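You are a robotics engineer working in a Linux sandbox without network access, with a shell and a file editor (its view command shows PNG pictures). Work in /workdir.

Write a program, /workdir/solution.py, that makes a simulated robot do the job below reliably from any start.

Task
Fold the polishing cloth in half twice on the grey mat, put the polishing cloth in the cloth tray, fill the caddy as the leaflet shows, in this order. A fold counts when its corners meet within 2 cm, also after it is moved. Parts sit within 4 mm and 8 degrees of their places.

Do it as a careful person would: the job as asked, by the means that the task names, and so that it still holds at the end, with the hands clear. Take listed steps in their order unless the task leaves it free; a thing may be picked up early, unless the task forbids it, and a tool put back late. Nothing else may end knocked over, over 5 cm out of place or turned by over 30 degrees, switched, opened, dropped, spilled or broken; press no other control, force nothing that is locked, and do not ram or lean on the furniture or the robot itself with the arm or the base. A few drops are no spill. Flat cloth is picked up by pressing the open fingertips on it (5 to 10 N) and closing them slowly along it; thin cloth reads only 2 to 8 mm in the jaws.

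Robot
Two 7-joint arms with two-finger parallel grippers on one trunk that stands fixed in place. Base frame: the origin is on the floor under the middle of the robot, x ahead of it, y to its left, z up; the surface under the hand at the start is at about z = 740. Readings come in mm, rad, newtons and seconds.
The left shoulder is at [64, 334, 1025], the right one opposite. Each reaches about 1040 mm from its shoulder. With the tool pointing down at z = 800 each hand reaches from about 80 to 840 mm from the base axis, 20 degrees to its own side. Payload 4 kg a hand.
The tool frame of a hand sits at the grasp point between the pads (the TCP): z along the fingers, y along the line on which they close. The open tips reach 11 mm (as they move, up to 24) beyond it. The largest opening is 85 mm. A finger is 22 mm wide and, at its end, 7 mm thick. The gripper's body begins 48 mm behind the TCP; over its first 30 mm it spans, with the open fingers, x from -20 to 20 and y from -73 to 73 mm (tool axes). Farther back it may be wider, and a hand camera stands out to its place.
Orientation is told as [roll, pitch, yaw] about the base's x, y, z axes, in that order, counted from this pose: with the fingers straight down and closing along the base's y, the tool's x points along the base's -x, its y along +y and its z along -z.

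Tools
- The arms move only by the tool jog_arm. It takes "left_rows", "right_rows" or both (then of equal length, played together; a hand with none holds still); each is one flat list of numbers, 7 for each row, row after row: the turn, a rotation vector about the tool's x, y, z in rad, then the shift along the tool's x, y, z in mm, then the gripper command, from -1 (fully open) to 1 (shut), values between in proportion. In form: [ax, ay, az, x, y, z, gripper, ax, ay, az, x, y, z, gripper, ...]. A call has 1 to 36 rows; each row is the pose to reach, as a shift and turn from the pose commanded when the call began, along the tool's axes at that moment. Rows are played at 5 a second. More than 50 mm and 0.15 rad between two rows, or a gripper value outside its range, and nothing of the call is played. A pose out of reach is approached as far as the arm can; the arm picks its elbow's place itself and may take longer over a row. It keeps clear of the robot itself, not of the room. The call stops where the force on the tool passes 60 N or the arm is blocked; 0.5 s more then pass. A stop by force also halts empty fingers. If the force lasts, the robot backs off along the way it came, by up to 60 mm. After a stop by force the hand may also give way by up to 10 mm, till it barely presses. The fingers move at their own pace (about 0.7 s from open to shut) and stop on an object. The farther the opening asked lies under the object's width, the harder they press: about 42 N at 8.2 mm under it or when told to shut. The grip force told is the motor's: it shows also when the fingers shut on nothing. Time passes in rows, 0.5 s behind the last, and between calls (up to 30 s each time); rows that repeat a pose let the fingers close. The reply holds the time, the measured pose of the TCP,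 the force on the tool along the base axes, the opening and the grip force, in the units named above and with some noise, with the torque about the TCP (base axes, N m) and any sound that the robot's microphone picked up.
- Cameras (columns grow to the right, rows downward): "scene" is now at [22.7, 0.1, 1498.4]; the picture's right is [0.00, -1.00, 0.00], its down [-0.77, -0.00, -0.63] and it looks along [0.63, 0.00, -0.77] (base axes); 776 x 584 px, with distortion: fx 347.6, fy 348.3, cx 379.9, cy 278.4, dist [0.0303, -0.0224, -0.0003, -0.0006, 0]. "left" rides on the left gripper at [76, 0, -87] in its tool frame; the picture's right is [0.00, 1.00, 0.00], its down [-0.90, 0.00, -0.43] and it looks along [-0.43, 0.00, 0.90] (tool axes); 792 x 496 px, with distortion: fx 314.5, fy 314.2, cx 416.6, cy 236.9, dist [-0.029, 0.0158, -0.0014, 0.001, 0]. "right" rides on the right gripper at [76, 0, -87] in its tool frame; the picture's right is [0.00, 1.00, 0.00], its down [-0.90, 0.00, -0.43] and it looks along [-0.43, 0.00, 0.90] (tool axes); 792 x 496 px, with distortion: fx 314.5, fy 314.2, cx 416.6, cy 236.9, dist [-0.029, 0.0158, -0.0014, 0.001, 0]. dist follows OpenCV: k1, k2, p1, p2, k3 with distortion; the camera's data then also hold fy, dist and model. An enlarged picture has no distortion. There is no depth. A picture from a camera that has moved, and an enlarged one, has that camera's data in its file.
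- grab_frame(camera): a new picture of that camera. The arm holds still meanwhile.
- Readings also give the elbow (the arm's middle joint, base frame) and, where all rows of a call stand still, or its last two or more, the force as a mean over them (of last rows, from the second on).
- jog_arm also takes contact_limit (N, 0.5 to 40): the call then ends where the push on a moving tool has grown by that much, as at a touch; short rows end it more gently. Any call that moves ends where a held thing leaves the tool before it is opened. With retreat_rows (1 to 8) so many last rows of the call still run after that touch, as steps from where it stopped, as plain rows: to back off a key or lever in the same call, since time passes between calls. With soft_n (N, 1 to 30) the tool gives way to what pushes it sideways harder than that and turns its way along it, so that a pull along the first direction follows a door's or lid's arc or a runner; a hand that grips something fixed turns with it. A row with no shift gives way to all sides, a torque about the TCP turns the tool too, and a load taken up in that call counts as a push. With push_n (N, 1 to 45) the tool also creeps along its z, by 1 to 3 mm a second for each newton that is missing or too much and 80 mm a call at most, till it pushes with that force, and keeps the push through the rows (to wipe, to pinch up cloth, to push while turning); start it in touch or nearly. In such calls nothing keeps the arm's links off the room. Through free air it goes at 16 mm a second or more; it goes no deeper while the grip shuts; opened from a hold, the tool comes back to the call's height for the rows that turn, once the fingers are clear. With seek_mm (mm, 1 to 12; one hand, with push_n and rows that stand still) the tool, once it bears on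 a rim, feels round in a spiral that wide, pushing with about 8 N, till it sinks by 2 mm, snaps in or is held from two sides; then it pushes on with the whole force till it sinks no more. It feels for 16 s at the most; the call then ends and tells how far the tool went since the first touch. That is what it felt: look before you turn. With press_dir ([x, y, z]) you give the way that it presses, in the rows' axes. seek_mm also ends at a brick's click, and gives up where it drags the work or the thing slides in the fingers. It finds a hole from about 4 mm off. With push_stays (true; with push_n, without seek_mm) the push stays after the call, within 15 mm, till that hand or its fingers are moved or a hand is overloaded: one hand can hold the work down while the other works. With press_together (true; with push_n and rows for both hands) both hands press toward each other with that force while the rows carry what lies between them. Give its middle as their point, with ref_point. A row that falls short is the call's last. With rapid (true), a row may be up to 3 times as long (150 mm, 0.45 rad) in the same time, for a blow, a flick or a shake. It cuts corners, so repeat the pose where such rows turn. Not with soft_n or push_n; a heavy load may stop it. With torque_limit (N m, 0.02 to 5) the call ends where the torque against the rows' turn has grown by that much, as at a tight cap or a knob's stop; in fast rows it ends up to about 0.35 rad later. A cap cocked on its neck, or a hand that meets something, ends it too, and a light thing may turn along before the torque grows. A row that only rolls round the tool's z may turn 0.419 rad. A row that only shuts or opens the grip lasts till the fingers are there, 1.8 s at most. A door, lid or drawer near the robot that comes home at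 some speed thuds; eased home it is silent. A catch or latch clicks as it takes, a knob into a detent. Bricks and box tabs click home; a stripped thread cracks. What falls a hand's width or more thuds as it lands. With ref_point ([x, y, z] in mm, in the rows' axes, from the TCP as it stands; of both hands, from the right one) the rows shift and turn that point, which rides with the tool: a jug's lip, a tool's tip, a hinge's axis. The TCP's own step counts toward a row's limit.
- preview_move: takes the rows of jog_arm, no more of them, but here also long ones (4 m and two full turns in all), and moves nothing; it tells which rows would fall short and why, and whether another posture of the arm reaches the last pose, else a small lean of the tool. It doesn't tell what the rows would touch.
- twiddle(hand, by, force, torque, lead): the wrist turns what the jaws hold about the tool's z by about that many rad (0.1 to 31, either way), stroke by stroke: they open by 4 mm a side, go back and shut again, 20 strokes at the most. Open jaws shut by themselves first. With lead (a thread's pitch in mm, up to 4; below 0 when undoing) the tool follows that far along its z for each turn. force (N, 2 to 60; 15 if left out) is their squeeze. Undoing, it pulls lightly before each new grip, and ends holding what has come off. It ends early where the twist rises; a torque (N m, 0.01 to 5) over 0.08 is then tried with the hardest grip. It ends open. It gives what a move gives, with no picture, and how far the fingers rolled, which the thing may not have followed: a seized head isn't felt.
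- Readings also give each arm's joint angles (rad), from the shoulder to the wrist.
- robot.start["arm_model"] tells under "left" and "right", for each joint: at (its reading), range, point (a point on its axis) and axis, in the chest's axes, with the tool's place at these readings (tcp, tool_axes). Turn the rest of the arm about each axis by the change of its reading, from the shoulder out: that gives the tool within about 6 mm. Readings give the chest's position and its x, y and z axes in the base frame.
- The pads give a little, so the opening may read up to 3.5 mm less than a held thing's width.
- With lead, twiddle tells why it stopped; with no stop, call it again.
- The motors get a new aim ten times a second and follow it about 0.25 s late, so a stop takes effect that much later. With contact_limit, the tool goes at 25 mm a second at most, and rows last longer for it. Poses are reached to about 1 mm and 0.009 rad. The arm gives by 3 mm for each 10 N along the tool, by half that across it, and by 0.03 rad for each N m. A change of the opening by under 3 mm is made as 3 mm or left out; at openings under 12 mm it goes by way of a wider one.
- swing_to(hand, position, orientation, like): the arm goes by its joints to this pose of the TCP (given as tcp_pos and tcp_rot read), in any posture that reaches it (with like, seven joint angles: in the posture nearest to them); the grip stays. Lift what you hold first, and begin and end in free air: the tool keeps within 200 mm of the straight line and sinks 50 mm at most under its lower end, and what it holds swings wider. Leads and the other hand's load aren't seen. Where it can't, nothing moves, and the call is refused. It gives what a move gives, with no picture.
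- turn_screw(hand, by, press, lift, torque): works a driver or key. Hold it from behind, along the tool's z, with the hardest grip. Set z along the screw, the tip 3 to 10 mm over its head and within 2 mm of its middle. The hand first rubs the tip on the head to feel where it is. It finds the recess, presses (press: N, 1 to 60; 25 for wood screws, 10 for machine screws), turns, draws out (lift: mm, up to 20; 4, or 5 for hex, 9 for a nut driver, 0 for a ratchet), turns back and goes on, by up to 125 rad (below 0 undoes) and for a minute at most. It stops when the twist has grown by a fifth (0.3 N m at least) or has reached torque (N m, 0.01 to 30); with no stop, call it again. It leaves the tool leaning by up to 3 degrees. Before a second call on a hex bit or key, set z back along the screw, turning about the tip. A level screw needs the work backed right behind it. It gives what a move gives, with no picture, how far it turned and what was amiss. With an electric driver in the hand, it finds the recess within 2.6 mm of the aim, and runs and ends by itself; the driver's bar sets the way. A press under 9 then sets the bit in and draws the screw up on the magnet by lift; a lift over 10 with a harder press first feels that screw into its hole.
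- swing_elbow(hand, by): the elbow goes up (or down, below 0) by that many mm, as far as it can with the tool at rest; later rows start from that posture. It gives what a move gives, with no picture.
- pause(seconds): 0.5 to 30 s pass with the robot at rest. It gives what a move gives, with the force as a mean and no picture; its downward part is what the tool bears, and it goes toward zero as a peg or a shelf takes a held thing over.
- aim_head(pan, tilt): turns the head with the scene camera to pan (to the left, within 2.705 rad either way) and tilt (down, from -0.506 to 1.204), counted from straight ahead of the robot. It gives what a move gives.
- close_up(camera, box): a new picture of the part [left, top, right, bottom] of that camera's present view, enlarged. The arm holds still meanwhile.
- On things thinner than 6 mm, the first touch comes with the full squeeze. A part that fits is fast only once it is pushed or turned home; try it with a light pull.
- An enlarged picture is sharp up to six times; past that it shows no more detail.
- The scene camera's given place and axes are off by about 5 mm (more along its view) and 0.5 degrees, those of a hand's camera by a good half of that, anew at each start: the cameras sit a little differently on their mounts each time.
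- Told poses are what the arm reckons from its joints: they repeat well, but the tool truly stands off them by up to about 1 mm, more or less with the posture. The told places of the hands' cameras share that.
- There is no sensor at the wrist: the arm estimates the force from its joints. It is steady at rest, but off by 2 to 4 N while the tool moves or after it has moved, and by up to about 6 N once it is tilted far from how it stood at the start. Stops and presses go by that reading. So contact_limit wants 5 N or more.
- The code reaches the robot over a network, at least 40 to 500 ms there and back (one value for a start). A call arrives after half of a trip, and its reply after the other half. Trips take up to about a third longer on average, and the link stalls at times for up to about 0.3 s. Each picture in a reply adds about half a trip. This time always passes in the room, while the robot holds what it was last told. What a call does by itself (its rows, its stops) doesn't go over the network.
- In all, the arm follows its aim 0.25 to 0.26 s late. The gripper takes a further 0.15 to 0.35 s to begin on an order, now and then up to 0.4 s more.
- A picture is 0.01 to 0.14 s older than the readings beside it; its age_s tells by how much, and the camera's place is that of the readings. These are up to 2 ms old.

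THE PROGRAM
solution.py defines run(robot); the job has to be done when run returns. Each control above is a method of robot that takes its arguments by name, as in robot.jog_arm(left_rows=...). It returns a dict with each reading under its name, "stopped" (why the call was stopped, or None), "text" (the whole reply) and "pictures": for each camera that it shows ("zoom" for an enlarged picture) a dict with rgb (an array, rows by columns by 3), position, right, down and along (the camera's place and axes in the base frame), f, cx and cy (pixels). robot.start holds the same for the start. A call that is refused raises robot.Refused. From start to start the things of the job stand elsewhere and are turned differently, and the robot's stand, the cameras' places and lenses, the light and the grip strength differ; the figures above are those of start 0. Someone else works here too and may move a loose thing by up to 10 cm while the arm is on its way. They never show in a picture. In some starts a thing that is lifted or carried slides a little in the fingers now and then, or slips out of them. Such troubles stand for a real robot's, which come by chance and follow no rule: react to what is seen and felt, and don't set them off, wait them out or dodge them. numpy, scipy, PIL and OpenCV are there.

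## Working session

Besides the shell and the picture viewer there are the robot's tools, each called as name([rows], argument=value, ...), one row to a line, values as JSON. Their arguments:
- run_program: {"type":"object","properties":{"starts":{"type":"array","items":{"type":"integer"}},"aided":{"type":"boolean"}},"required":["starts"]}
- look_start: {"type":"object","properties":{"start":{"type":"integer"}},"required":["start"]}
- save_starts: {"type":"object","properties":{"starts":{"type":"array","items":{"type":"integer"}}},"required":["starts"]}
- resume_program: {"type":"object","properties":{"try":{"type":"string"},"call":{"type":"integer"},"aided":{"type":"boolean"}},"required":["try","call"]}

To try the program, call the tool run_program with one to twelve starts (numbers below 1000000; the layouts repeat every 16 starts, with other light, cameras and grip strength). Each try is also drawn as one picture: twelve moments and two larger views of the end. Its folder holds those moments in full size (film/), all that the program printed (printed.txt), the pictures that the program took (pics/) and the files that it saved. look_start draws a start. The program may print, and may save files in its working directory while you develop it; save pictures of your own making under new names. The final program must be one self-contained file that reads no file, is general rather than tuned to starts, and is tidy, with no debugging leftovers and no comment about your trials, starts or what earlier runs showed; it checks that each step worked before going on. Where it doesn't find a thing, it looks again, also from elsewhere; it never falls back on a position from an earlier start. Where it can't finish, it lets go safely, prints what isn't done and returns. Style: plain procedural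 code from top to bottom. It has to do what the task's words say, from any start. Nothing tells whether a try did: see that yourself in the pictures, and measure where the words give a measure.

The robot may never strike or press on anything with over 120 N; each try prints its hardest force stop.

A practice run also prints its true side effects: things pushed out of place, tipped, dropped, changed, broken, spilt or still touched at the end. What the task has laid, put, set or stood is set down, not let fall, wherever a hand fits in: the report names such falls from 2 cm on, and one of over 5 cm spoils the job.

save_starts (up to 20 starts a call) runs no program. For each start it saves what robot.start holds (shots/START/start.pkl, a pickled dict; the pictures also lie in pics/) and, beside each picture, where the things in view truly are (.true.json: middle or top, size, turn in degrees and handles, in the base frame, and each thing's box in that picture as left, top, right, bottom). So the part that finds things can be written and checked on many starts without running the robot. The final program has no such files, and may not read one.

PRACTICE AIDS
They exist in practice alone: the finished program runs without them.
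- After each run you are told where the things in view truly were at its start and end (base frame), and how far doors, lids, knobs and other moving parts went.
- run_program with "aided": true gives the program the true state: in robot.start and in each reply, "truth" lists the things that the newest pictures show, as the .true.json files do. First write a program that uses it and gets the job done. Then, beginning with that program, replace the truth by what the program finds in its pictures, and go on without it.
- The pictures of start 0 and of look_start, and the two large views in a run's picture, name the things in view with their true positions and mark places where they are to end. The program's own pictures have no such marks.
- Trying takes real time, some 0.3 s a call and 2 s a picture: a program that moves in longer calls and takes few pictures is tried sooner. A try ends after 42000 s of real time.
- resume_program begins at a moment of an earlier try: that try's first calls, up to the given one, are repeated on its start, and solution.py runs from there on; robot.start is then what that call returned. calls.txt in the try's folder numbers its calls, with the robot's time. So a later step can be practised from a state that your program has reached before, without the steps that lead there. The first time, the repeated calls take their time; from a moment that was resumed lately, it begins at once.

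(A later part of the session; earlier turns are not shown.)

```bash
cd /workdir; sed -n 330,640p src/g_cloth.py
```

```text
    carry_abreast(min(span + 120, 410), [(-20, 365, 0.6)], step=2.2, contact_limit=5)
    note('taut', span, norm(tips("left") - tips("right")), state['now']['left_wrist_force'], state['now']['right_wrist_force']) #dbg
    span = norm(tips("left") - tips("right")) - 5
    carry_abreast(span, [(-20, 365, 0.6)], hold=4)
    return span


def trail(hand):
    """Let the cloth hang from one hand and lay it down so that its lowest part lies near the other. Returns its outline."""
    step_aside(OTHER[hand])
    carry({hand: [(spot(ahead, SIDE[hand] * out, up), slant(hand, inward, inward / 5))
                  for ahead, out, up, inward in ((150, 110, 220, 0.45), (20, 40, 365, 0.6), (0, 20, 365, 0.6), (0, 20, 365, 0.6),
                                                 (90, 70, 240, 0.6), (230, 170, 55, 0.6))]}, step=30)
    return cloth_outline(spot(110, 0), 230)


def can_take(hand, tip, inward):
    """Whether this hand gets at a tip of the cloth while the other holds its far side."""
    ahead, left, _ = tip - state["origin"]
    return -SIDE[hand] * left < min(120, 150 - 1.2 * ahead) and within_reach(hand, tip + 32 * inward)


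def fingers_fit(tip, inward):
    """Whether the open fingers can come down on either side of this tip of the cloth."""
    outer, inner = tip - 16 * inward, tip + 36 * inward
    fingers = np.array([[*p + up * Z, radius] for p in (outer, inner) for up, radius in ((12, 14), (60, 25), (110, 55))])
    return (distance(fingers, obstacles()) > 0 and min(outer[0], inner[0]) > state["front"] + 4
            and off_rim(outer) * off_rim(inner) > 0 and min(abs(off_rim(outer) + 2), abs(off_rim(inner) + 2)) > 10)


def best_tip(outline, angles, cost):
    """Of the cloth's tips in these directions, the cheapest that is like a corner. Returns it, the way in and its flaw."""
    options = [(*tip_toward(outline, heading(angle)), corner_toward(outline, heading(angle))[1]) for angle in angles]
    return min(options, key=lambda option: min(option[2], 60) + cost(*option[:2]) + 100 * (not fingers_fit(*option[:2])))


def lowest_tip(hand, outline):
    """The corner that hung lowest and now lies nearest, for this hand to take."""
    return best_tip(outline, np.pi + np.linspace(-0.8, 0.8, 5), lambda tip, inward: tip[0] / 4 + 25 * (not can_take(hand, tip, inward)))


def take_any_tip():
    """Pinch a tip of the cloth wherever it has come to lie, then its lowest one with the other hand. Returns the first hand."""
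    def cost(tip, inward):
        missed = sum(norm(tip - earlier) < 25 for earlier in state["tips tried"])
        return norm(tip - spot(100, 0)) / 10 + 60 * missed + 200 * (not any(within_reach(hand, tip + 32 * inward) for hand in HANDS))

    for hand in HANDS:
        park(hand)
    tip, inward, _ = best_tip(cloth_outline(spot(150, 60), 420), np.arange(16) * np.pi / 8, cost)
    hand = "left" if tip[1] > 0 else "right"
    state["tips tried"].append(tip)
    step_aside(*HANDS)
    pinch({hand: (tip, inward, 32)})
    carry({hand: [(tips(hand) + 110 * Z, state["aim"][hand][1])]})
    pinch({OTHER[hand]: (*lowest_tip(OTHER[hand], trail(hand))[:2], 32)})
    return hand


def spread():
    """Lay the cloth out flat, whatever state it is in, and keep hold of its far corners. Returns its outline.

    Whichever way a cloth hangs, its lowest point is a corner. So each hand in turn takes the lowest point,
    till they hold the two ends of one edge.
    """
    if "tips tried" in state:
        hand = take_any_tip()
    else:
        hand, state["tips tried"] = "right", []
        take_near_side()
    by_corner = dict.fromkeys(HANDS, False)
    for rounds in range(9):
        span = hang_taut()
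        outline = lay_out(span, drag=30 * (255 < span < 308))
        corners, along, back, flaw = near_edge(outline)
        open_wide = span < 310 and along[1] > 0.9 and flaw < 20
        if 255 < span < 308 and along[1] > 0.9 and flaw < (45 if span > 275 or all(by_corner.values()) else 12):
            if min(corner[0] for corner in corners.values()) < spot(16, 0)[0]:
                outline, open_wide = straighten(span, outline, 11 + max(rounds - 3, 0)), True
                if outline is not None:
                    return outline
        if open_wide:
            carry_abreast(span, [(235, 36, 0.2)])
            release(*HANDS)
            step_aside(*HANDS)
            outline = cloth_outline(spot(110, 0), 230)
            corners, along, back, _ = near_edge(outline)
            grips = {hand: (corners[hand], unit(back - SIDE[hand] * along), 32) for hand in HANDS}
            flaws = {hand: corner_toward(outline, SIDE[hand] * Y - X)[1] for hand in HANDS}
        else:
            if by_corner[hand] and not can_take(hand, *lowest_tip(hand, outline)[:2]):
                hand = OTHER[hand]
            if span <= 330:
                carry_abreast(span, [(240, 48, 0.6)])
            release(hand)
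            if not can_take(hand, *lowest_tip(hand, outline)[:2]):
                outline = trail(OTHER[hand])
            tip, inward, flaw = lowest_tip(hand, outline)
            grips, flaws = {hand: (tip, inward, 32)}, {hand: flaw}
            note('tip', hand, tip - state['origin'], inward, flaws[hand]) #dbg
            hand = OTHER[hand]
        pinch(grips)
        by_corner.update({hand: flaw < 14 and width(hand) < 3.6 for hand, flaw in flaws.items()})
    raise Failed("the cloth won't lie flat")


def fold_once(outline):
    """Bring the far corners, which the hands hold, back onto the near ones. Returns these and the ways along and off their edge."""
    corners, along, back, _ = near_edge(outline)
    tag('flat') #dbg
    span = np.clip(norm(tips("left") - tips("right")), 262, 285)
    middle, ways = (corners["left"] + corners["right"]) / 2 - 12 * along, {}
    for hand in HANDS:
        inset = state["pinching"][hand] / np.sqrt(2) + 1 + 5 * SIDE[hand]
        R0 = state["aim"][hand][1]
        turn = turn_between(R0, pointed(closing_along(hand, back - SIDE[hand] * along), 0.1 * back - SIDE[hand] * along, 0.25))
        ways[hand] = [(middle + ahead * back + SIDE[hand] * (span / 2 + 5 * share) * along + up * Z, Rotation.from_rotvec(turn * share).as_matrix() @ R0)
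                      for ahead, up, share in ((240, 78, 0), (190, 105, 0.1), (140, 110, 0.3), (85, 80, 0.6), (inset + 14, 35, 0.9), (inset, 10, 1))]
    if not succeeds(carry, ways, step=30, hold=1):
        need(all(norm(tips(hand) - way[-1][0]) < 100 for hand, way in ways.items()), "the cloth slipped")
        move({hand: tips_at(*way[-1]) for hand, way in ways.items()}, step=20)
    release(*HANDS)
    return corners, along, back


def finger_way(hand, places, layers, heights):
    """Waypoints for the shut fingertips, straight down, at these heights over that many layers of cloth."""
    R = upright(state["aim"][hand][1][:, 0])
    return [tips_at(ground(place) + (2 * layers + up) * Z, R) for place, up in zip(places, heights)]


def pat(places, layers):
    """Tip over what stands up at the top layer's rim and press it flat; a place is a point of the rim and the way in."""
    def way(insides, heights):
        return {hand: finger_way(hand, place + np.outer(insides, inward), layers, heights) for hand, (place, inward) in places.items()}

    need(move(way((42, 42), (60, 25)), step=48), "a hand was stopped on its way to the cloth")
    move(way((40, 12, 8, 8), (13, 11, 6, -3.5)), step=10, hold=1)
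    note('F', *[state['now'][hand + '_wrist_force'][2] for hand in places]) #dbg
    move(way((8, 8), (15, 50)))


def rub(strokes, layers):
    """Draw the top layer along with the shut fingertips; a stroke is a place and a shift. Short ones are left out."""
    def way(shares, heights):
        return {hand: finger_way(hand, place + np.outer(shares, shift), layers, heights) for hand, (place, shift) in strokes.items()}

    strokes = {hand: stroke for hand, stroke in strokes.items() if norm(stroke[1]) > 3.5}
    if strokes:
        note('rub', *[x for hand, (p, s) in strokes.items() for x in (hand, p - state['origin'], s)]) #dbg
        need(move(way((0, 0), (70, 30)), step=48), "a hand was stopped on its way to the cloth")
        move(way((0, 0, 0, 1), (10, -2, -2, -2)), step=8, hold=1)
        note('F', *[state['now'][hand + '_wrist_force'][2] for hand in strokes]) #dbg
        move(way((1, 1), (15, 60)), step=45)


def peek(places, layers):
    """Look aslant at near corners of the cloth; a place is a corner and its side. Returns where the top layer's and the lowest lie."""
    views, seen = {hand: [] for hand in places}, {}
    for out, up, tip in ((65, 180, 0), (125, 150, 0.12)):
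        ways, centres = {}, {}
        for hand, (corner, side) in places.items():
            outward, centres[hand] = heading(2.1 * side), corner + vec(12, -8 * side, 2 * layers)
            R = pointed(upright(outward), -outward, tip)
            ways[hand] = (centres[hand] + out * outward + up * Z - R @ state["cameras"][hand]["place"], R, OPEN)
        need(move(ways, step=48, hold=1), "a hand was stopped on its way")
        for hand in places:
            views[hand].append(look(hand, centres[hand], 58))
    for hand, (corner, side) in places.items():
        top = top_corner(views[hand], corner, side, layers)
        seen[hand] = ground(top), lowest_corner(views[hand][0], corner, side, top)
        peeked(hand, corner, side, layers, top, seen[hand][1]) #dbg
    return seen


def match_corners(corners, along, back):
    """Rub the top layer till its corners lie on the two below, a little to the right for the turn that follows. Returns the lower two."""
    inward = {hand: unit(back - SIDE[hand] * along) for hand in HANDS}
    pat({hand: (corners[hand], inward[hand]) for hand in HANDS}, 2)
    for tries in range(6):
        seen = peek({hand: (corners[hand], SIDE[hand]) for hand in HANDS}, 2)
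        tops, corners = ({hand: seen[hand][layer] for hand in HANDS} for layer in (0, 1))
        errors = {hand: corners[hand] - (9 + 3 * SIDE[hand]) * along - tops[hand] for hand in HANDS}
        note('errors', *errors.values()) #dbg
        need(max(map(norm, errors.values())) < 60, "the first fold is far out")
        left, right = (errors[hand] @ along for hand in HANDS)
        aside, stretch = 0.4 * left + 0.6 * right, max(left - right - 8, 0) / 2
        if max(abs(aside), stretch, *(abs(error @ back) for error in errors.values())) < 4.5 + 1.5 * tries:
            return corners
        behind = {hand: max(errors[hand] @ back, 0) * back for hand in HANDS}
        outward = {hand: 1.2 * max(SIDE[hand] * aside + stretch, 0) * SIDE[hand] * along + min(errors[hand] @ back, 0) * back for hand in HANDS}
        rub({hand: (tops[hand] + 110 * back - 22 * SIDE[hand] * along, 1.3 * behind[hand]) for hand in HANDS}, 2)
        rub({hand: (tops[hand] + behind[hand] + 28 * inward[hand], outward[hand]) for hand in HANDS}, 2)
    raise Failed("the corners of the first fold won't meet")


def fold_again(corners):
    """Take the left end of the doubled cloth with both hands and turn it over onto the right end, like a page."""
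    along = unit(corners["left"] - corners["right"])
    back = np.cross(along, Z)
    step_aside(*HANDS)
    outline = cloth_outline(spot(80, 0), 200)

    def rim(end, ahead):
        points = outline[np.abs((outline - corners[end]) @ back - ahead) < 6]
        need(len(points), "the cloth is not where it was")
        return corners[end] + ahead * back + SIDE[end] * np.max(SIDE[end] * (points - corners[end]) @ along) * along

    depth = np.max(((outline - corners["left"]) @ back)[(corners["left"] - outline) @ along < 60], initial=0) - 7
    note('depth', depth) #dbg
    need(130 < depth < 180, "the first fold is not in half")
    places = {"left": depth - 14, "right": 64}
    for hand, ahead in places.items():
        pinch({hand: (rim("left", ahead), -along, 40)}, layers=2)
        if hand == "left":
            carry({hand: [(tips(hand) + 14 * Z, pointed(pointed(upright(back), -back, 0.2), -along, 0.9))]})
    ends = {"left": rim("right", places["left"] - 2) + (state["pinching"]["left"] + 5) * along,
            "right": corners["right"] + (places["right"] - 4) * back + ((corners["left"] - tips("right")) @ along + 11) * along}
    short = (norm(level(ends["left"] - SHOULDER["left"])) - 690) / 290
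    lasts = {"left": pointed(pointed(upright(back), back, np.clip(short / 2, -0.1, 0.2)), -along, max(short + 0.1, 0.54)),
             "right": pointed(pointed(upright(back), back, 0.15 + np.clip(short / 2, 0, 0.15)), along, 0.36)}
    ways = {}
    for hand, end in ends.items():
        start, first = level(tips(hand), TABLE), state["aim"][hand][1]
        turn = turn_between(first, lasts[hand])
        ways[hand] = [(start + share * (end - start) + up * Z, Rotation.from_rotvec(turn * share).as_matrix() @ first)
                      for share, up in ((0.1, 38), (0.3, 74), (0.5, 90), (0.7, 76), (0.88, 45), (1, 17))]
    carry(ways, step=30, hold=1)
    move({hand: (state["aim"][hand][0] + 3 * Z, None, 26) for hand in HANDS}, hold=1)
    state["pinching"].clear()
    wiped = {hand: state["aim"][hand][0] - 46 * along - 6 * Z for hand in HANDS}
    move({"left": [(wiped["left"],), (wiped["left"] + vec(0, 40, 60),)],
          "right": [(wiped["right"],), (wiped["right"] + 60 * Z, pointed(upright(X), X, 0.15))]}, step=15)
    step_aside("left")
    for ahead in (places["right"], 14):
        pat({"right": (corners["right"] + ahead * back, along)}, 4)
    return along


def match_top_corner(hand, corner, along):
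    """Rub the uppermost of the four corners onto the lowest."""
    back = np.cross(along, Z)
    diagonal = unit(along + back)
    for tries in range(6):
        top, lowest = peek({hand: (corner, -1)}, 4)[hand]
        if tries == 0 and off_rim(corner) < 0:
            corner = lowest
        error = corner + 2 * back + 2 * along - top
        note('error', error) #dbg
        need(norm(error) < 60, "the second fold is far out")
        if norm(error) < 6 + 1.5 * tries:
            return
        inward = max(error @ along, 0) * along + max(error @ back, 0) * back
        rub({hand: (top + 100 * unit(inward) + 25 * diagonal, 1.2 * inward)}, 4)
        rub({hand: (top + inward + 30 * diagonal, error - inward)}, 4)
        pat({hand: (corner, diagonal)}, 4)
    raise Failed("the corners of the second fold won't meet")


def folded_outline():
    """Look at the tray and the cloth with the hands out of the way, and check that the cloth is a square of half its size."""
    step_aside(*HANDS)
    need(move({"left": (spot(-20, 480, 200),)}), "a hand was stopped on its way")
    find_tray_again()
    outline = cloth_outline(spot(80, 130), 280)
    sides = cv2.minAreaRect(outline[:, :2].astype(np.float32))[1]
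    note('square', np.array(sides), max(map(off_rim, outline)), min(map(off_rim, outline))) #dbg
    need(all(0.44 < side / CLOTH < 0.62 for side in sides), "the cloth has come unfolded")
    return outline


def draw_into_tray(outline):
    """Take the folded cloth by its last crease and draw it over the rim into the tray."""
    far, near = (corner_toward(outline, Y + side * X)[0] for side in (1, -1))
    crease = outline[np.argmin(np.linalg.norm(outline - (far + near) / 2 + 5 * X, axis=1))]
    pinch({"left": (crease, np.cross(unit(far - near), Z), 28)}, layers=3)
    left = heading(state["tray turn"] + np.pi / 2)
    R, end = pointed(closing_along("left", left), -left, 0.5), state["tray"] + 67 * left
    way = [tips("left") + vec(20, 10, 30), end - 190 * left + 70 * Z, end - 60 * left + 70 * Z, end + 20 * Z]
    carry({"left": [(p, R) for p in way]}, step=25, hold=1)
    release("left")


def put_in_tray():
    """Move the folded cloth into the tray and see that its corners still meet there."""
    for _ in range(4):
        outline = folded_outline()
        if max(map(off_rim, outline)) < 0:
            match_top_corner("left", ground(corner_toward(outline, -X - Y)[0]), heading(state["tray turn"] + np.pi / 2))
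            need(max(map(off_rim, folded_outline())) < 0, "the cloth lies on the tray's rim")
            return
        need(min(map(off_rim, outline)) > 10, "the cloth lies on the tray's rim")
        if not succeeds(draw_into_tray, outline):
            free_hands()
    raise Failed("the cloth won't go into the tray")


def fold_cloth():
    """Spread the cloth, fold it twice and put it in the tray."""
    if not succeeds(attempt, make_room, 215, tries=3):
        attempt(make_room, 180)
    note('origin', state['origin'], state['front']) #dbg
    corners = match_corners(*fold_once(spread()))
    tag('once') #dbg
    match_top_corner("right", corners["right"], fold_again(corners))
    tag('twice') #dbg
    put_in_tray()
    tag('tray') #dbg
```

```bash
cd /workdir; ls runs | tail -30
```

```text
027_start1157
027_start1171
027_start1193
027_start1204
027_start1224
027_start1244
027_start1255
027_start1275
027_start1293
027_start1310
027_start1327
027_start1334
028_start1344
028_start1345
028_start1346
028_start1347
028_start1348
028_start1349
028_start1352
028_start1354
028_start1355
028_start1357
028_start1358
028_start1359
029_start1352
030_start1352
031_start1352
032_start1352
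033_start1352
034_start1352
```

```bash
cd /workdir; cat src/f_parts.py
```

```text
# ---------------------------------------------------------------- the parts and the caddy

def is_seated(view, name):
    """Whether the view shows the part upright in its hole."""
    shape = [(shade, [(max(h, HOLE_DEPTH), r) for h, r in profile]) for shade, profile in PARTS[name]["shape"]]
    foot = hole(name)
    pixels = project(view, part_spheres(name, foot, Z)[:, :3])
    if pixels.min() < 0 or np.any(pixels >= view["rgb"].shape[1::-1]):
        return False
    margin = 32 * view["f"] / norm(foot - view["place"])
    score = matcher(view, PARTS[name]["colour"], [(shade, rings(profile)) for shade, profile in shape], pixels, margin)
    shift, quality = best_fit(lambda q: score(foot + level(q), np.eye(3)), (0, 0), (2, 2))
    note('seated', name, shift, quality) #dbg
    return quality > 0.5 and norm(shift) < 7


def look_down(p, radius=300):
    """A view of a place from the right hand, as nearly from above as the arm manages."""
    travel("right", vec(min(p[0], 640), max(p[1], state["wall"] + 150), 1020), upright(X), state["gap"]["right"])
    return look("right", level(p, TABLE), radius)


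def survey():
    """Find the caddy and the parts with the head, and from above where that fails or a part seems to have fallen."""
    for hand in HANDS:
        park(hand)
    missing = ["caddy", *PARTS]
    for spot in ("head", "caddy", (100, 200), (330, 200), (200, 480)):
        if spot == "head":
            view = look("scene", vec(state["front"] + 200, state["wall"] + 310, TABLE), 330)
        elif spot != "caddy" or "caddy" in state:
            view = look_down(state["caddy"][0] - 30 * X if spot == "caddy" else vec(state["front"], state["wall"]) + spot)
        if "caddy" in missing and (place := find_caddy(view)):
            state["caddy"] = place
            missing.remove("caddy")
        for name in [] if "caddy" in missing else list(missing):
            if is_seated(view, name):
                state["seated"].add(name)
                state["parts"].pop(name, None)
                missing.remove(name)
            elif (place := find_part(view, name)) and (name not in state["seated"] or norm(level(place[0] - hole(name))) > 15):
                state["seated"].discard(name)
                state["parts"][name] = place
                missing.remove(name)
        if not missing:
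            break
    note('survey', missing, *state.get('caddy', ()), sorted(n[:3] for n in state['seated']), *[x for p in state['parts'].values() for x in p]) #dbg
    need("caddy" not in missing, "the caddy is not to be seen")
    for name, (foot, axis) in list(state["parts"].items()):
        if name in missing:
            del state["parts"][name]
        elif axis[2] < 0.9 and name != "lens brush":
            state["parts"][name] = find_part(look_down(foot + 45 * axis, 110), name) or (foot, axis)


def grip_poses(name, foot, axis, lean, flip, depth=0.0):
    """Poses that hold the part with the tool leaning off its axis; the jaws close level."""
    if axis[2] > 0.9:
        sides = [heading(angle) for angle in np.arange(24) * np.pi / 12]
    else:
        sides = [unit(np.cross(axis, np.cross(axis, Z)))]
    point = foot + PARTS[name]["grip"] * axis
    for side in sides:
        z = np.sin(lean) * side - np.cos(lean) * axis
        x = flip * (np.cos(lean) * side + np.sin(lean) * axis)
        yield point - depth * z, np.column_stack([x, np.cross(z, x), z])


def best_pose(poses, gap, others, near, rise):
    """The pose with most room round it and above it, and its merit."""
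    def merit(p, R):
        room = min(clearance("right", p, R, gap, others), 18)
        if room > -20:
            room = min(room, clearance("right", p + rise * Z, R, gap, others), elbow_room("right", p + 170 * Z, R) + 10)
        return room + 10 * min(posture("right", p, R)[2], 0.45) - 1.5 * norm(turn_between(near, R))
    return max(((merit(p, R), p, R) for p, R in poses), key=lambda option: option[0])


def plan_grip(name, goal_axis, goal_foot):
    """The best way to take the part and bring it to its goal: merit, lean, flip, depth and the pose to take it."""
    part, (foot, axis) = PARTS[name], state["parts"][name]
    others, gap = obstacles(name), part["width"] + 20
    tall = part["shape"][-1][1][-1][0] - part["grip"] > 45
    if axis[2] > 0.9:
        leans = (0.55, 0.75) if tall else (0, 0.3, 0.55, 0.75)
    else:
        leans = (0.8, 1.0, 1.2) if goal_axis[2] > 0.9 else (np.pi / 2, 1.25, 1.9)
    plans = []
    for lean, flip in [(lean, flip) for lean in leans for flip in ((1, -1) if lean else (1,))]:
        if axis[2] > 0.9:
            depths = (0, 12) if lean and foot[1] < state["wall"] + 40 else (0,)
        else:
            p, R = next(grip_poses(name, foot, axis, lean, flip))
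            lowest = p[2] + tip_length(part["width"]) * R[2, 2] - 9 * abs(R[2, 0])
            depths = (max(TABLE + 2 - lowest, 0) / -R[2, 2],)
        for depth in depths:
            taking, p, R = best_pose(grip_poses(name, foot, axis, lean, flip, depth), gap, others, upright(X), 100)
            placing = best_pose(grip_poses(name, goal_foot, goal_axis, lean, flip, depth), gap - 6, others, R, 70)[0]
            merit = min(taking, placing) + 0.2 * max(taking, placing) - 5 * lean + flip - 6 * state["tried"].count((name, lean, flip))
            plans.append((merit, lean, flip, depth, p, R))
    return max(plans, key=lambda plan: plan[0])


def holds(name):
    return width("right") > PARTS[name]["squeeze"] + 2


def take(name, goal_axis, goal_foot):
    """Pick a part up, after a close look at it. Returns the lean, flip and depth of the grip."""
    part = PARTS[name]
    gap = part["width"] + 20
    for _ in range(4):
        merit, lean, flip, depth, p, R = plan_grip(name, goal_axis, goal_foot)
        note('plan', name, merit, lean, flip, depth, p, R[:, 2], R[:, 0]) #dbg
        need(merit > -10, f"the {name} can't be reached")
        travel("right", p + 100 * Z, R, gap)
        old_foot, old_axis = state["parts"][name]
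        old_point = old_foot + part["grip"] * old_axis
        places = (find_part(look(camera, old_foot + 55 * old_axis, 95), name) for camera in ("right", "scene"))
        place = next(filter(None, places), None)
        state["tried"] += [(name, lean, flip)] * (place is None)
        need(place is not None, f"the {name} is not where it was")
        foot, axis = state["parts"][name] = place
        point = foot + part["grip"] * axis
        if norm(point - old_point) < 14 and axis @ old_axis > 0.98:
            break
    else:
        raise Failed(f"the {name} won't stay put")
    R = spin(Z, 0 if axis[2] > 0.9 else bearing(axis) - bearing(old_axis)) @ R
    p = point - depth * R[:, 2]
    state["tried"].append((name, lean, flip))
    need(move({"right": [(p + 95 * Z, R)]}, hold=1), "the hand was stopped")
    state["aim"]["right"] = pose("right")
    need(move({"right": (p,)}, hold=1, contact_limit=9), f"the hand met something on its way to the {name}")
    move({"right": (None, None, part["squeeze"])}, hold=5)
    note('took', name, foot, axis, width('right'), state['now']['right_finger_force']) #dbg
    need(holds(name), f"the jaws missed the {name}")
    state["tried"].pop()
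    p, R = pose("right")
    state["held"] = name, R.T @ (foot - p) + Y * (R[:, 1] @ (p - point)), unit(R.T @ axis * vec(1, 0, 1))
    state["load"] = part_spheres(*state["held"])
    del state["parts"][name]
    need(move({"right": (p + 22 * Z,)}, step=15), f"the {name} slipped")
    return lean, flip, depth


def check_grip(views):
    """See whether the held part has slid in the jaws."""
    name, foot, axis = state["held"]
    p, R = pose("right")
    grip, across = PARTS[name]["grip"], np.cross(Y, axis)
    scores = []
    for view in views:
        pixels = project(view, part_spheres(name, p + R @ foot, R @ axis)[:, :3])
        pixels = np.clip(pixels, 0, np.array(view["rgb"].shape[1::-1]) - 1)
        area = 0.4 * PARTS[name]["width"] * grip * (view["f"] / norm(p - view["place"])) ** 2
        scores.append(part_matcher(view, name, pixels, 0.9 * view["f"] / norm(p - view["place"]), floor=area))

    def shifted(q):
        turned = spin(Y, q[2]) @ axis
        return foot + grip * (axis - turned) + q[0] * across + q[1] * axis, turned

    def likely(q):
        new_foot, new_axis = shifted(q)
        return sum(score(p + R @ new_foot, R @ new_axis) for score in scores) - 0.02 * np.sum(np.log1p((q / vec(2, 4, 0.05)) ** 2))

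    q, quality = max((best_fit(likely, np.zeros(3), size * vec(1, 1, 0.02)) for size in (4, -8)), key=lambda fit: fit[1])
    note('grip', name, q[:2], np.degrees(q[2]), quality, likely(np.zeros(3))) #dbg
    if quality > max(likely(np.zeros(3)) + 0.28, 0.5):
        state["held"] = name, *shifted(q)
        state["load"] = part_spheres(*state["held"])


def holding_pose(R, goal_foot):
    """The pose near R that has the held part upright with its foot at the goal."""
    _, foot, axis = state["held"]
    tipped = np.cross(R @ axis, Z)
    R = spin(tipped, np.arcsin(norm(tipped))) @ R
    return goal_foot - R @ foot, R


def let_go():
    """Open the jaws and draw the hand up."""
    name, state["held"] = state["held"][0], None
    move({"right": (None, None, min(width("right") + 15, OPEN))}, hold=3)
    p, R = state["aim"]["right"]
    rise = next(z for z in (100, 85, 70, 55, 0) if z == 0 or posture("right", p + z * Z, R)[2] > 0.05)
    need(move({"right": (p + rise * Z,)}, step=20, hold=1), f"the hand was stopped as it left the {name}")


def bring_over_hole(name, grip):
    """Carry the held part over its hole, and make sure that the caddy is still there. Returns the tool's rotation."""
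    def unmoved(place):
        return norm(place[0] - state["caddy"][0]) + 80 * abs(wrap(place[1] - state["caddy"][1])) < 4

    sure = False
    for _ in range(4):
        poses = grip_poses(name, hole(name), Z, *grip)
        R = best_pose(poses, PARTS[name]["width"] + 14, obstacles(), state["aim"]["right"][1], 70)[2]
        travel("right", *holding_pose(R, hole(name) + (HOLE_DEPTH + 20) * Z), state["gap"]["right"], name)
        views = [look(camera, hole(name) + 50 * Z, reach) for camera, reach in (("scene", 170), ("right", 110))]
        check_grip(views)
        fits = (fit_caddy(view, *state["caddy"]) for view in views)
        if sure or any(quality > 0.22 and unmoved(place) for place, quality in fits):
            return R
        park("right", name)
        place = find_caddy(look("scene", state["caddy"][0], 260))
        need(place is not None, "the caddy is not to be seen")
        sure, state["caddy"] = unmoved(place), place
    raise Failed("the caddy won't stay put")


def insert(name, grip):
    """Feel for the hole with light touches, the likeliest places first, and push the held part home."""
    home, R = holding_pose(bring_over_hole(name, grip), hole(name))
    steps = np.arange(-8, 8.1, 0.2)
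    spots = grid(steps, steps, 0).reshape(-1, 3)
    odds = (4 + np.sum(spots ** 2, axis=1) / 2.5 + (spots @ R[:, 1]) ** 2 / 2) ** -2.0
    rim = home[2] + HOLE_DEPTH
    hover = rim + 8
    for _ in range(45):
        spot = spots[odds.argmax()]
        need(move({"right": (level(home + spot, hover), R)}, step=6, hold=1) and holds(name), f"the {name} slipped")
        state["aim"]["right"] = pose("right")
        move({"right": [(level(home + spot, hover), R), (home + spot - 7 * Z,)]}, step=2, contact_limit=6)
        p = pose("right")[0]
        note('down', name, spot, p - home, width('right')) #dbg
        if home[2] + 3 < p[2] < rim - 5:
            move({"right": (None,)}, hold=5, push_n=14, press_dir=[float(v) for v in -R[2]])
        if pose("right")[0][2] < rim - 14:
            let_go()
            state["seated"].add(name)
            return
        hover = max(p[2], rim - 2) + 4
        for tried, share in ((level(p - home), 0.9), (spot, 0.3)):
            odds *= 1 - share * np.exp(-(np.linalg.norm(spots - tried, axis=1) / 1.1) ** 4)
    raise Failed(f"the {name} won't go into its hole")


def free_spots(name, allowed):
    """Places on the mat where the part could be set down with room round it, the nearest first."""
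    others = obstacles(name)
    here = state["parts"][name][0] if name in state["parts"] else pose("right")[0]
    spots = grid(state["front"] + np.arange(45, 460, 20), state["wall"] + np.arange(55, 640, 20), TABLE).reshape(-1, 3)
    spots = [p for p in spots if on_mat(p, 40) and allowed(p)]
    room = [distance(np.array([[*p + z * Z, PARTS[name]["width"] / 2] for z in (14, 60)]), others) for p in spots]
    costs = [norm(level(p - here)) + 6 * max(60 - r, 0) + max(norm(level(p - SHOULDER["right"])) - 620, 0) * 3
             + 3 * max(state["wall"] + 110 - p[1], 0) for p, r in zip(spots, room)]
    return [spots[k] for k in np.argsort(costs) if room[k] > 15]


def set_down(name, p, R):
    """Lower the held thing onto the mat at this pose and leave it."""
    travel("right", p + 22 * Z, R, state["gap"]["right"], name)
    move({"right": (p - 12 * Z,)}, step=5, contact_limit=5)
    need(pose("right")[0][2] < p[2] + 17, f"the {name} met something as it was lowered")
    move({"right": (pose("right")[0],)})
    let_go()


def best_goal(name, goals):
    """The merit of moving the part to the first of these places (foot, axis) that the hand can manage well, and that place."""
    return max(((min(plan_grip(name, axis, foot)[0], 8), (foot, axis)) for foot, axis in goals), key=lambda option: option[0], default=(-99, None))


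def shift_part(name, foot, axis):
    """Move a part to another place on the mat."""
    lean, flip, depth = take(name, axis, foot)
    poses = grip_poses(name, foot, axis, lean, flip, depth)
    set_down(name, *best_pose(poses, PARTS[name]["width"] + 14, obstacles(), state["aim"]["right"][1], 70)[1:])
    state["parts"][name] = foot, axis


def fill_hole(name):
    """Put a part into its hole. One that lies badly for that is first turned in the open."""
    need(name in state["parts"], f"the {name} is not to be seen")
    merit = plan_grip(name, Z, hole(name))[0]
    if state["parts"][name][1][2] < 0.9 and merit < 8:
        others = obstacles(name)
        spots = free_spots(name, lambda p: p[1] > state["wall"] + 300 and p[0] > state["front"] + 110 and p[1] < state["tray"][1] - 230)
        goals = [lying(name, *p[:2], np.pi * 0.85) for p in spots]
        better, goal = best_goal(name, [goal for goal in goals if distance(part_spheres(name, *goal), others) > 60][:4])
        if better > merit:
            shift_part(name, *goal)
    insert(name, take(name, Z, hole(name)))


def shift_caddy(shifts):
    """Carry the empty caddy by the first of these shifts whose way is clear. Returns whether there was one."""
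    (middle, angle), others = state["caddy"], obstacles("caddy")
    for shift in shifts:
        way = np.vstack([caddy_spheres(middle + k * shift, angle) for k in (0.5, 1)])
        if distance(way, others) > 4 and way[:, 1].min() > state["wall"] + 25:
            break
    else:
        return False
    poses = [tips_at(middle + along * heading(angle) - 20 * Z, pointed(upright(end * heading(angle)), heading(angle), lean), CADDY[1])[:2]
             for along in (-10, 15, -35, 40, -60) for end in (1, -1) for lean in (0, 0.3, -0.3)]
    gap = CADDY[1] + 20

    def merit(p, R):
        return min(best_pose([(p + way, R)], gap, others, upright(X), 100)[0] for way in (0, shift)) - norm(level(p - middle)) / 30

    p, R = max(poses, key=lambda at: merit(*at))
    note('caddy grip', shift, merit(p, R)) #dbg
    if merit(p, R) < 4:
        return False
    travel("right", p + 110 * Z, R, gap)
    place = find_caddy(look("right", middle, 130))
    if place is None or norm(place[0] - middle) > 4:
        return True
    need(move({"right": (p,)}, hold=1, contact_limit=9), "the hand met something on its way to the caddy")
    move({"right": (None, None, CADDY[1] - 8)}, hold=5)
    need(width("right") > CADDY[1] - 5, "the jaws missed the caddy")
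    carried = move({"right": [(p + 4 * Z,), (p + shift + 4 * Z,), (p + shift,)]}, step=8, hold=1, contact_limit=15)
    move({"right": (level(pose("right")[0], p[2]),)}, step=4)
    shift = level(pose("right")[0] - p)
    state["caddy"], state["caddy shift"] = (middle + shift, place[1]), state["caddy shift"] + shift
    move({"right": (None, None, gap)}, hold=3)
    need(move({"right": (pose("right")[0] + 90 * Z,)}, step=20) and carried, "the caddy met something on its way")
    return True
```

```bash
cd /workdir; cat src/c_camera.py; cat dev/lg.sh dev/st.py dev/res.py dev/v.sh dev/ov.py dev/pv.py; ls runs/028_start1346 runs/028_start1349
```

```text
# ---------------------------------------------------------------- cameras

def view_of(picture):
    return {"place": np.array(picture["position"], float), "f": picture["f"], "rgb": picture["rgb"],
            "axes": np.array([picture["right"], picture["down"], picture["along"]], float),
            "centre": vec(picture["cx"], picture["cy"])}


def project(view, points):
    d = (points - view["place"]) @ view["axes"].T
    return view["centre"] + view["f"] * d[..., :2] / np.maximum(d[..., 2:], 10)


def unproject(view, pixels, z):
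    """Where the rays through these pixels meet the level z."""
    d = (np.asarray(pixels, float) - view["centre"]) / view["f"]
    rays = d @ view["axes"][:2] + view["axes"][2]
    return view["place"] + rays * (z - view["place"][2]) / np.minimum(rays[..., 2:], -1e-3)


def sample(view, image, points):
    pixels = project(view, points).astype(np.float32)
    return cv2.remap(image, pixels[..., 0], pixels[..., 1], cv2.INTER_LINEAR, borderMode=cv2.BORDER_REPLICATE)


def grid(xs, ys, z):
    return np.stack(np.broadcast_arrays(xs[:, None], ys[None, :], z), axis=-1)


def corrected(view, fix):
    """The view with its camera shifted and turned (in its own axes) to where it truly sits."""
    return dict(view, place=view["place"] + fix[:3] @ view["axes"],
                axes=Rotation.from_rotvec(fix[3:]).as_matrix() @ view["axes"])


def look(camera, centre, radius):
    """An enlarged picture of the ball round centre, with its colours balanced on what is grey."""
    whole = state["cameras"][camera]
    if camera != "scene":
        p, R = pose(camera)
        whole = dict(whole, place=p + R @ whole["place"], axes=whole["axes"] @ R.T)
    size = vec(*whole["rgb"].shape[1::-1])
    reach = radius * whole["f"] / max((centre - whole["place"]) @ whole["axes"][2], 1)
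    half = size / 2 * np.clip(2 * reach / size[1], 1 / 6, 1)
    middle = np.clip(project(whole, centre), half, size - half)
    box = [int(v) for v in (*(middle - half), *(middle + half))]
    picture = state["robot"].close_up(camera=camera, box=box)["pictures"]["zoom"]
    return develop(corrected(view_of(picture), state["fix"][camera]))


def develop(view):
    rgb = cv2.GaussianBlur(view["rgb"].astype(np.float32) + 4, (0, 0), 0.8)
    few = rgb[::6, ::6].reshape(-1, 3)
    grey = few[(few.min(axis=1) > 0.72 * few.max(axis=1)) & (few.min(axis=1) > 70)]
    rgb /= np.median(grey, axis=0) if len(grey) > 50 else 150
    hue, saturation, value = cv2.split(cv2.cvtColor(rgb, cv2.COLOR_RGB2HSV))
    return dict(view, hue=hue, saturation=saturation, value=value, tone=np.log(rgb.min(axis=2)))


def evidence(view, colour):
    """For each pixel, from -1 to 1, whether it has that colour; 0 where it is too dark to tell."""
    hue, spread, saturation = COLOURS[colour]
    near = (spread - np.abs((view["hue"] - hue + 180) % 360 - 180)) / 5
    sure = np.clip((view["value"] - 0.25) / 0.15, 0, 1)
    return np.clip(np.minimum(near, (view["saturation"] - saturation) / 0.1), -1, 1) * sure


def blobs(mask, bridge=1):
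    """The pixels (column, row) of each patch of a mask, the largest first."""
    joined = cv2.dilate(mask.astype(np.uint8), np.ones((bridge, bridge), np.uint8))
    _, labels, stats, _ = cv2.connectedComponentsWithStats(joined)
    found = [np.argwhere((labels == k) & mask)[:, ::-1] for k in 1 + np.argsort(-stats[1:, 4])[:10]]
    return sorted((pixels for pixels in found if len(pixels) > 25), key=len, reverse=True)


def best_fit(score, guess, steps):
    """The numbers near guess that give the highest score, and that score."""
    guess, steps = np.array(guess, float), np.array(steps, float)
    for size in (1.0, -0.3):
        start = np.vstack([np.zeros(len(guess)), size * np.eye(len(guess))])
        fit = minimize(lambda q: -score(guess + q * steps), start[0], method="Nelder-Mead",
                       options={"initial_simplex": start, "xatol": 0.02, "fatol": 1e9, "maxfev": 250})
        guess = guess + fit.x * steps
    return guess, -fit.fun


def contrast(view, image, points, outward, reach):
    """From -1 to 1, how much darker the picture is just outside these edge points than inside."""
    steps = (reach * 0.45 ** np.arange(4))[:, None, None] * outward
    drop = sample(view, image, points - steps) - sample(view, image, points + steps)
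    return float(np.mean(np.tanh(drop / 0.25)))


def calibrate_hand_camera(hand):
    """Find where the camera truly sits from the edges of the open fingers against the mat."""
    p, R = pose(hand)
    state["fix"][hand] = np.zeros(6)
    view = look(hand, p + 4 * R[:, 2], 36)
    edges = [((x, side * OPEN / 2, 11), (0, 0, -1)) for side in (1, -1) for x in np.linspace(-6, 6, 12)]
    edges += [((-11, side * OPEN / 2, z), (1, 0, 0)) for side in (1, -1) for z in np.linspace(-12, 5, 12)]
    points, inward = np.swapaxes(edges, 0, 1) @ R.T
    image, shifts = np.log(view["value"]), [np.zeros(3), 6 * Z, -6 * Z, 4 * Y, -4 * Y]
    for reach in (14, 3):
        def score(shift):
            return contrast(corrected(view, vec(*shift, 0, 0, 0)), image, p + points, inward, reach) - (norm(shift) / 60) ** 2
        shift, quality = max((best_fit(score, shift, [reach / 5] * 3) for shift in shifts), key=lambda fit: fit[1])
        shifts = [shift]
    note('handcal', hand, shift, quality) #dbg
    state["fix"][hand] = vec(*shift, 0, 0, 0)
    return quality > 0.4
#!/bin/bash
# lg.sh RUN START... : the notes of a try
r=$1; shift
for s in "$@"; do echo "== $s"; awk '/^#/{n=$1; next} /^(go|part|caddy \[|tray \[|seated|truth|handcal|bounds|calib|F |  )/{next} {print n, substr($0,1,170)}' /workdir/runs/${r}_start$s/out.txt; done
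# st.py RUN : corner offsets through the stages (x,y rel. to L0; L2 rel. to L3 after fold 1)
import sys; a=sys.argv[1:]; sys.argv=sys.argv[:1]
exec(open('/workdir/dev/pv.py').read())
f=lambda v:'%3d,%3d'%tuple(np.round(v[:2]))
for run in a:
  for st in starts(run):
    S=[s for s in peeks(run,st) if s['k'] is not None]; groups=[]
    for s in S:
        stage=1 if s['layers']==2 else 2 if s['hand']=='right' else 3
        if not groups or groups[-1][0]!=stage: groups.append((stage,[]))
        groups[-1][1].append(s)
    for stage,G in groups:
        if stage==1:
            l=[s for s in G if s['side']==1]; r=[s for s in G if s['side']==-1]; L=(r[-1]['want'][1],r[-1]['want'][0],l[-1]['want'][0],l[-1]['want'][1])
            print(st,'1:',len(l),*[f"l {f(k[L[2]]-k[L[3]])} z{k[L[2]][2]-740:.0f} r {f(k[L[1]]-k[L[0]])} z{k[L[1]][2]-740:.0f} skew {(k[L[3]]-k[L[0]])[0]:.0f} |" for k in (l[0]['k'],l[-1]['k'])])
        else:
            print('    ',f'{stage}:',len(G),*[' '.join(f'{f(k[i]-k[L[0]])},{(k[i]-k[L[0]])[2]:2.0f} ' for i in L[1:])+f'={cdist(k,k).max():3.0f} |' for k in (G[0]['k'],G[-1]['k'])], 'err',f(G[-1]['top']-G[-1]['k'][L[3]]),'mem',f(G[-1]['corner']-G[-1]['k'][L[0]]))


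def restore(robot, run, st, n):
    d = f'/workdir/runs/{run}_start{st}/'; L = []
    with open(d + 'log.pkl', 'rb') as f:
        while len(L) < n: L.append(pickle.load(f))
    S = pickle.load(open('/workdir/shots/5/start.pkl', 'rb')); now = robot.start
    if 'left_tcp_pos' not in now: now = [e['r'] for e in L if 'left_tcp_pos' in e['r']][-1]
    for e in L:
        for t in e['r'].get('truth') or []: TRUTH.setdefault('_', 0); TRUTH[t['name']] = t
    if 'state' in L[-1]: state.update(pickle.loads(L[-1]['state']))
    else:
        txt = open(d + 'out.txt').read(); F, W = map(float, re.search(r'calib .* (\S+) (\S+)\n', txt).groups())
        state.update(front=F, wall=W, origin=vec(*eval(re.search(r'origin (\S+)', txt).group(1))), parts={}, seated=set(), tried=[], held=None, pinching={},
                     fix=[e['fix'] for e in L if 'fix' in e][-1], tray=vec(*eval(re.search(r'calib (\S+)', txt).group(1))[0]), arms=S['arm_model']); state['tray turn'] = 0.
    state.update(robot=robot, now=S, cameras={})
    for hand in HANDS:
        view, (p, R) = view_of(S['pictures'][hand]), pose(hand)
        state['cameras'][hand] = dict(view, place=R.T @ (view['place'] - p), axes=view['axes'] @ R)
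    state['cameras']['scene'] = view_of(robot.grab_frame(camera='scene')['pictures']['scene'])
    state['now'] = now; state['aim'] = {h: pose(h) for h in HANDS}; state['gap'] = {}
    for h in HANDS: state['gap'][h] = (1 - [e['kw'][h + '_rows'][-1] for e in L if h + '_rows' in e['kw']][-1]) * OPEN / 2
def K(tag):
    look('scene', level(true_corners().mean(0), 745) + 30 * X, 60 + np.ptp(true_corners()[:, 1]) / 2.6); k = true_corners()
    note('K', tag, k - state['origin'], round(TRUTH['polishing cloth']['top_z'] - 740), *[round(state['now'][h + '_wrist_force'][2], 1) for h in HANDS]); return k
#!/bin/bash
# v.sh 'python line' files... : build an experiment
cd /workdir; echo "$1" > /tmp/v.py; shift; dev/build.sh dev/res.py "$@" /tmp/v.py
# ov.py RUN[,RUN] ST[,ST] REGEX cols w [max] : marked pictures
exec(open('/workdir/dev/dl.py').read())
ims=[];lab=[]; W=int(sys.argv[5])
for run in sys.argv[1].split(','):
  for st in (starts(run) if sys.argv[2]=='all' else map(int,sys.argv[2].split(','))):
    P=pics(run,st,sys.argv[3])
    if len(sys.argv)>6: P=eval('P['+sys.argv[6]+']')
    for e in P:
        v=VV(e); im=bgr(v).copy()
        for T in [t for t in e['r'].get('truth',[]) if t['name']=='polishing cloth']:
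            for i,k in enumerate(np.array(T['own_corners'])):
                p=project(v,k).astype(int); cv2.circle(im,tuple(map(int,p)),5,(0,0,255),1); cv2.putText(im,str(i),(int(p[0])+6,int(p[1])+18),0,.7,(0,0,255),2)
        h,w=im.shape[:2]; c=min(w//2,int(h*.62)); im=im[:,w//2-c:w//2+c]
        ims.append(cv2.resize(im,(W,int(W/1.24)),interpolation=cv2.INTER_AREA)); lab.append(f"{run} {st} #{e['n']} {e['kw']['camera'][0]}")
show(ims,int(sys.argv[4]),1,lab)
# pv.py RUN ST:N,ST:N.. | all  [filter expr] : peek pictures with truth (dots) and estimates (crosses)
exec(open('/workdir/dev/dl.py').read())
import pickle
def peeks(run,st):
    out=[]; L={e['n']:e for e in load(run,st) if 'pic' in e}
    try: f=open(f'/workdir/runs/{run}_start{st}/peeks.pkl','rb')
    except FileNotFoundError: return []
    while True:
        try: s=pickle.load(f)
        except EOFError: break
        P=[L[n] for n in sorted(L) if n<=s['n'] and L[n]['kw'].get('camera')==s['hand']][-2:]
        s.update(st=st,run=run,pics=[(g['pic'],g['fix'][s['hand']]) for g in P]); out.append(s)
    return out
def views_of(s): return [develop(corrected(view_of(dict(p,rgb=cv2.imdecode(p['rgb'],1))),f)) for p,f in s['pics']]
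def draw(s,v,r=45):
    im=bgr(v).copy(); px=lambda p: tuple(int(x) for x in project(v,p))
    for i,k in enumerate(s['k']): cv2.circle(im,px(k),4,(0,0,255) if i==s['want'][0] else (255,0,0) if i==s['want'][1] else (0,160,0),-1)
    cv2.drawMarker(im,px(s['top']),(0,0,255),1,18,2); cv2.drawMarker(im,px(s['low']),(255,0,0),1,18,2)
    return im[:,100:692]
if __name__=='__main__' and len(sys.argv)>2:
    run=sys.argv[1]; S=[]
    if sys.argv[2]=='all': S=[s for st in starts(run) for s in peeks(run,st) if eval(sys.argv[3])]
    else:
        for a in sys.argv[2].split(','):
            st,n=a.split(':'); S+=[s for s in peeks(run,int(st)) if s['n']==int(n.rstrip('lr')) and (n[-1].isdigit() or s['hand'][0]==n[-1])]
    show([draw(s,v) for s in S for v in views_of(s)],cols=4,scale=0.62,lab=[f"{s['st']}:{s['n']}{s['hand'][0]}" for s in S for _ in (0,1)])
runs/028_start1346:
calls.txt
film.png
log.pkl
out.txt
peeks.pkl
printed.txt
solution.py

runs/028_start1349:
calls.txt
film.png
log.pkl
out.txt
peeks.pkl
printed.txt
solution.py
```

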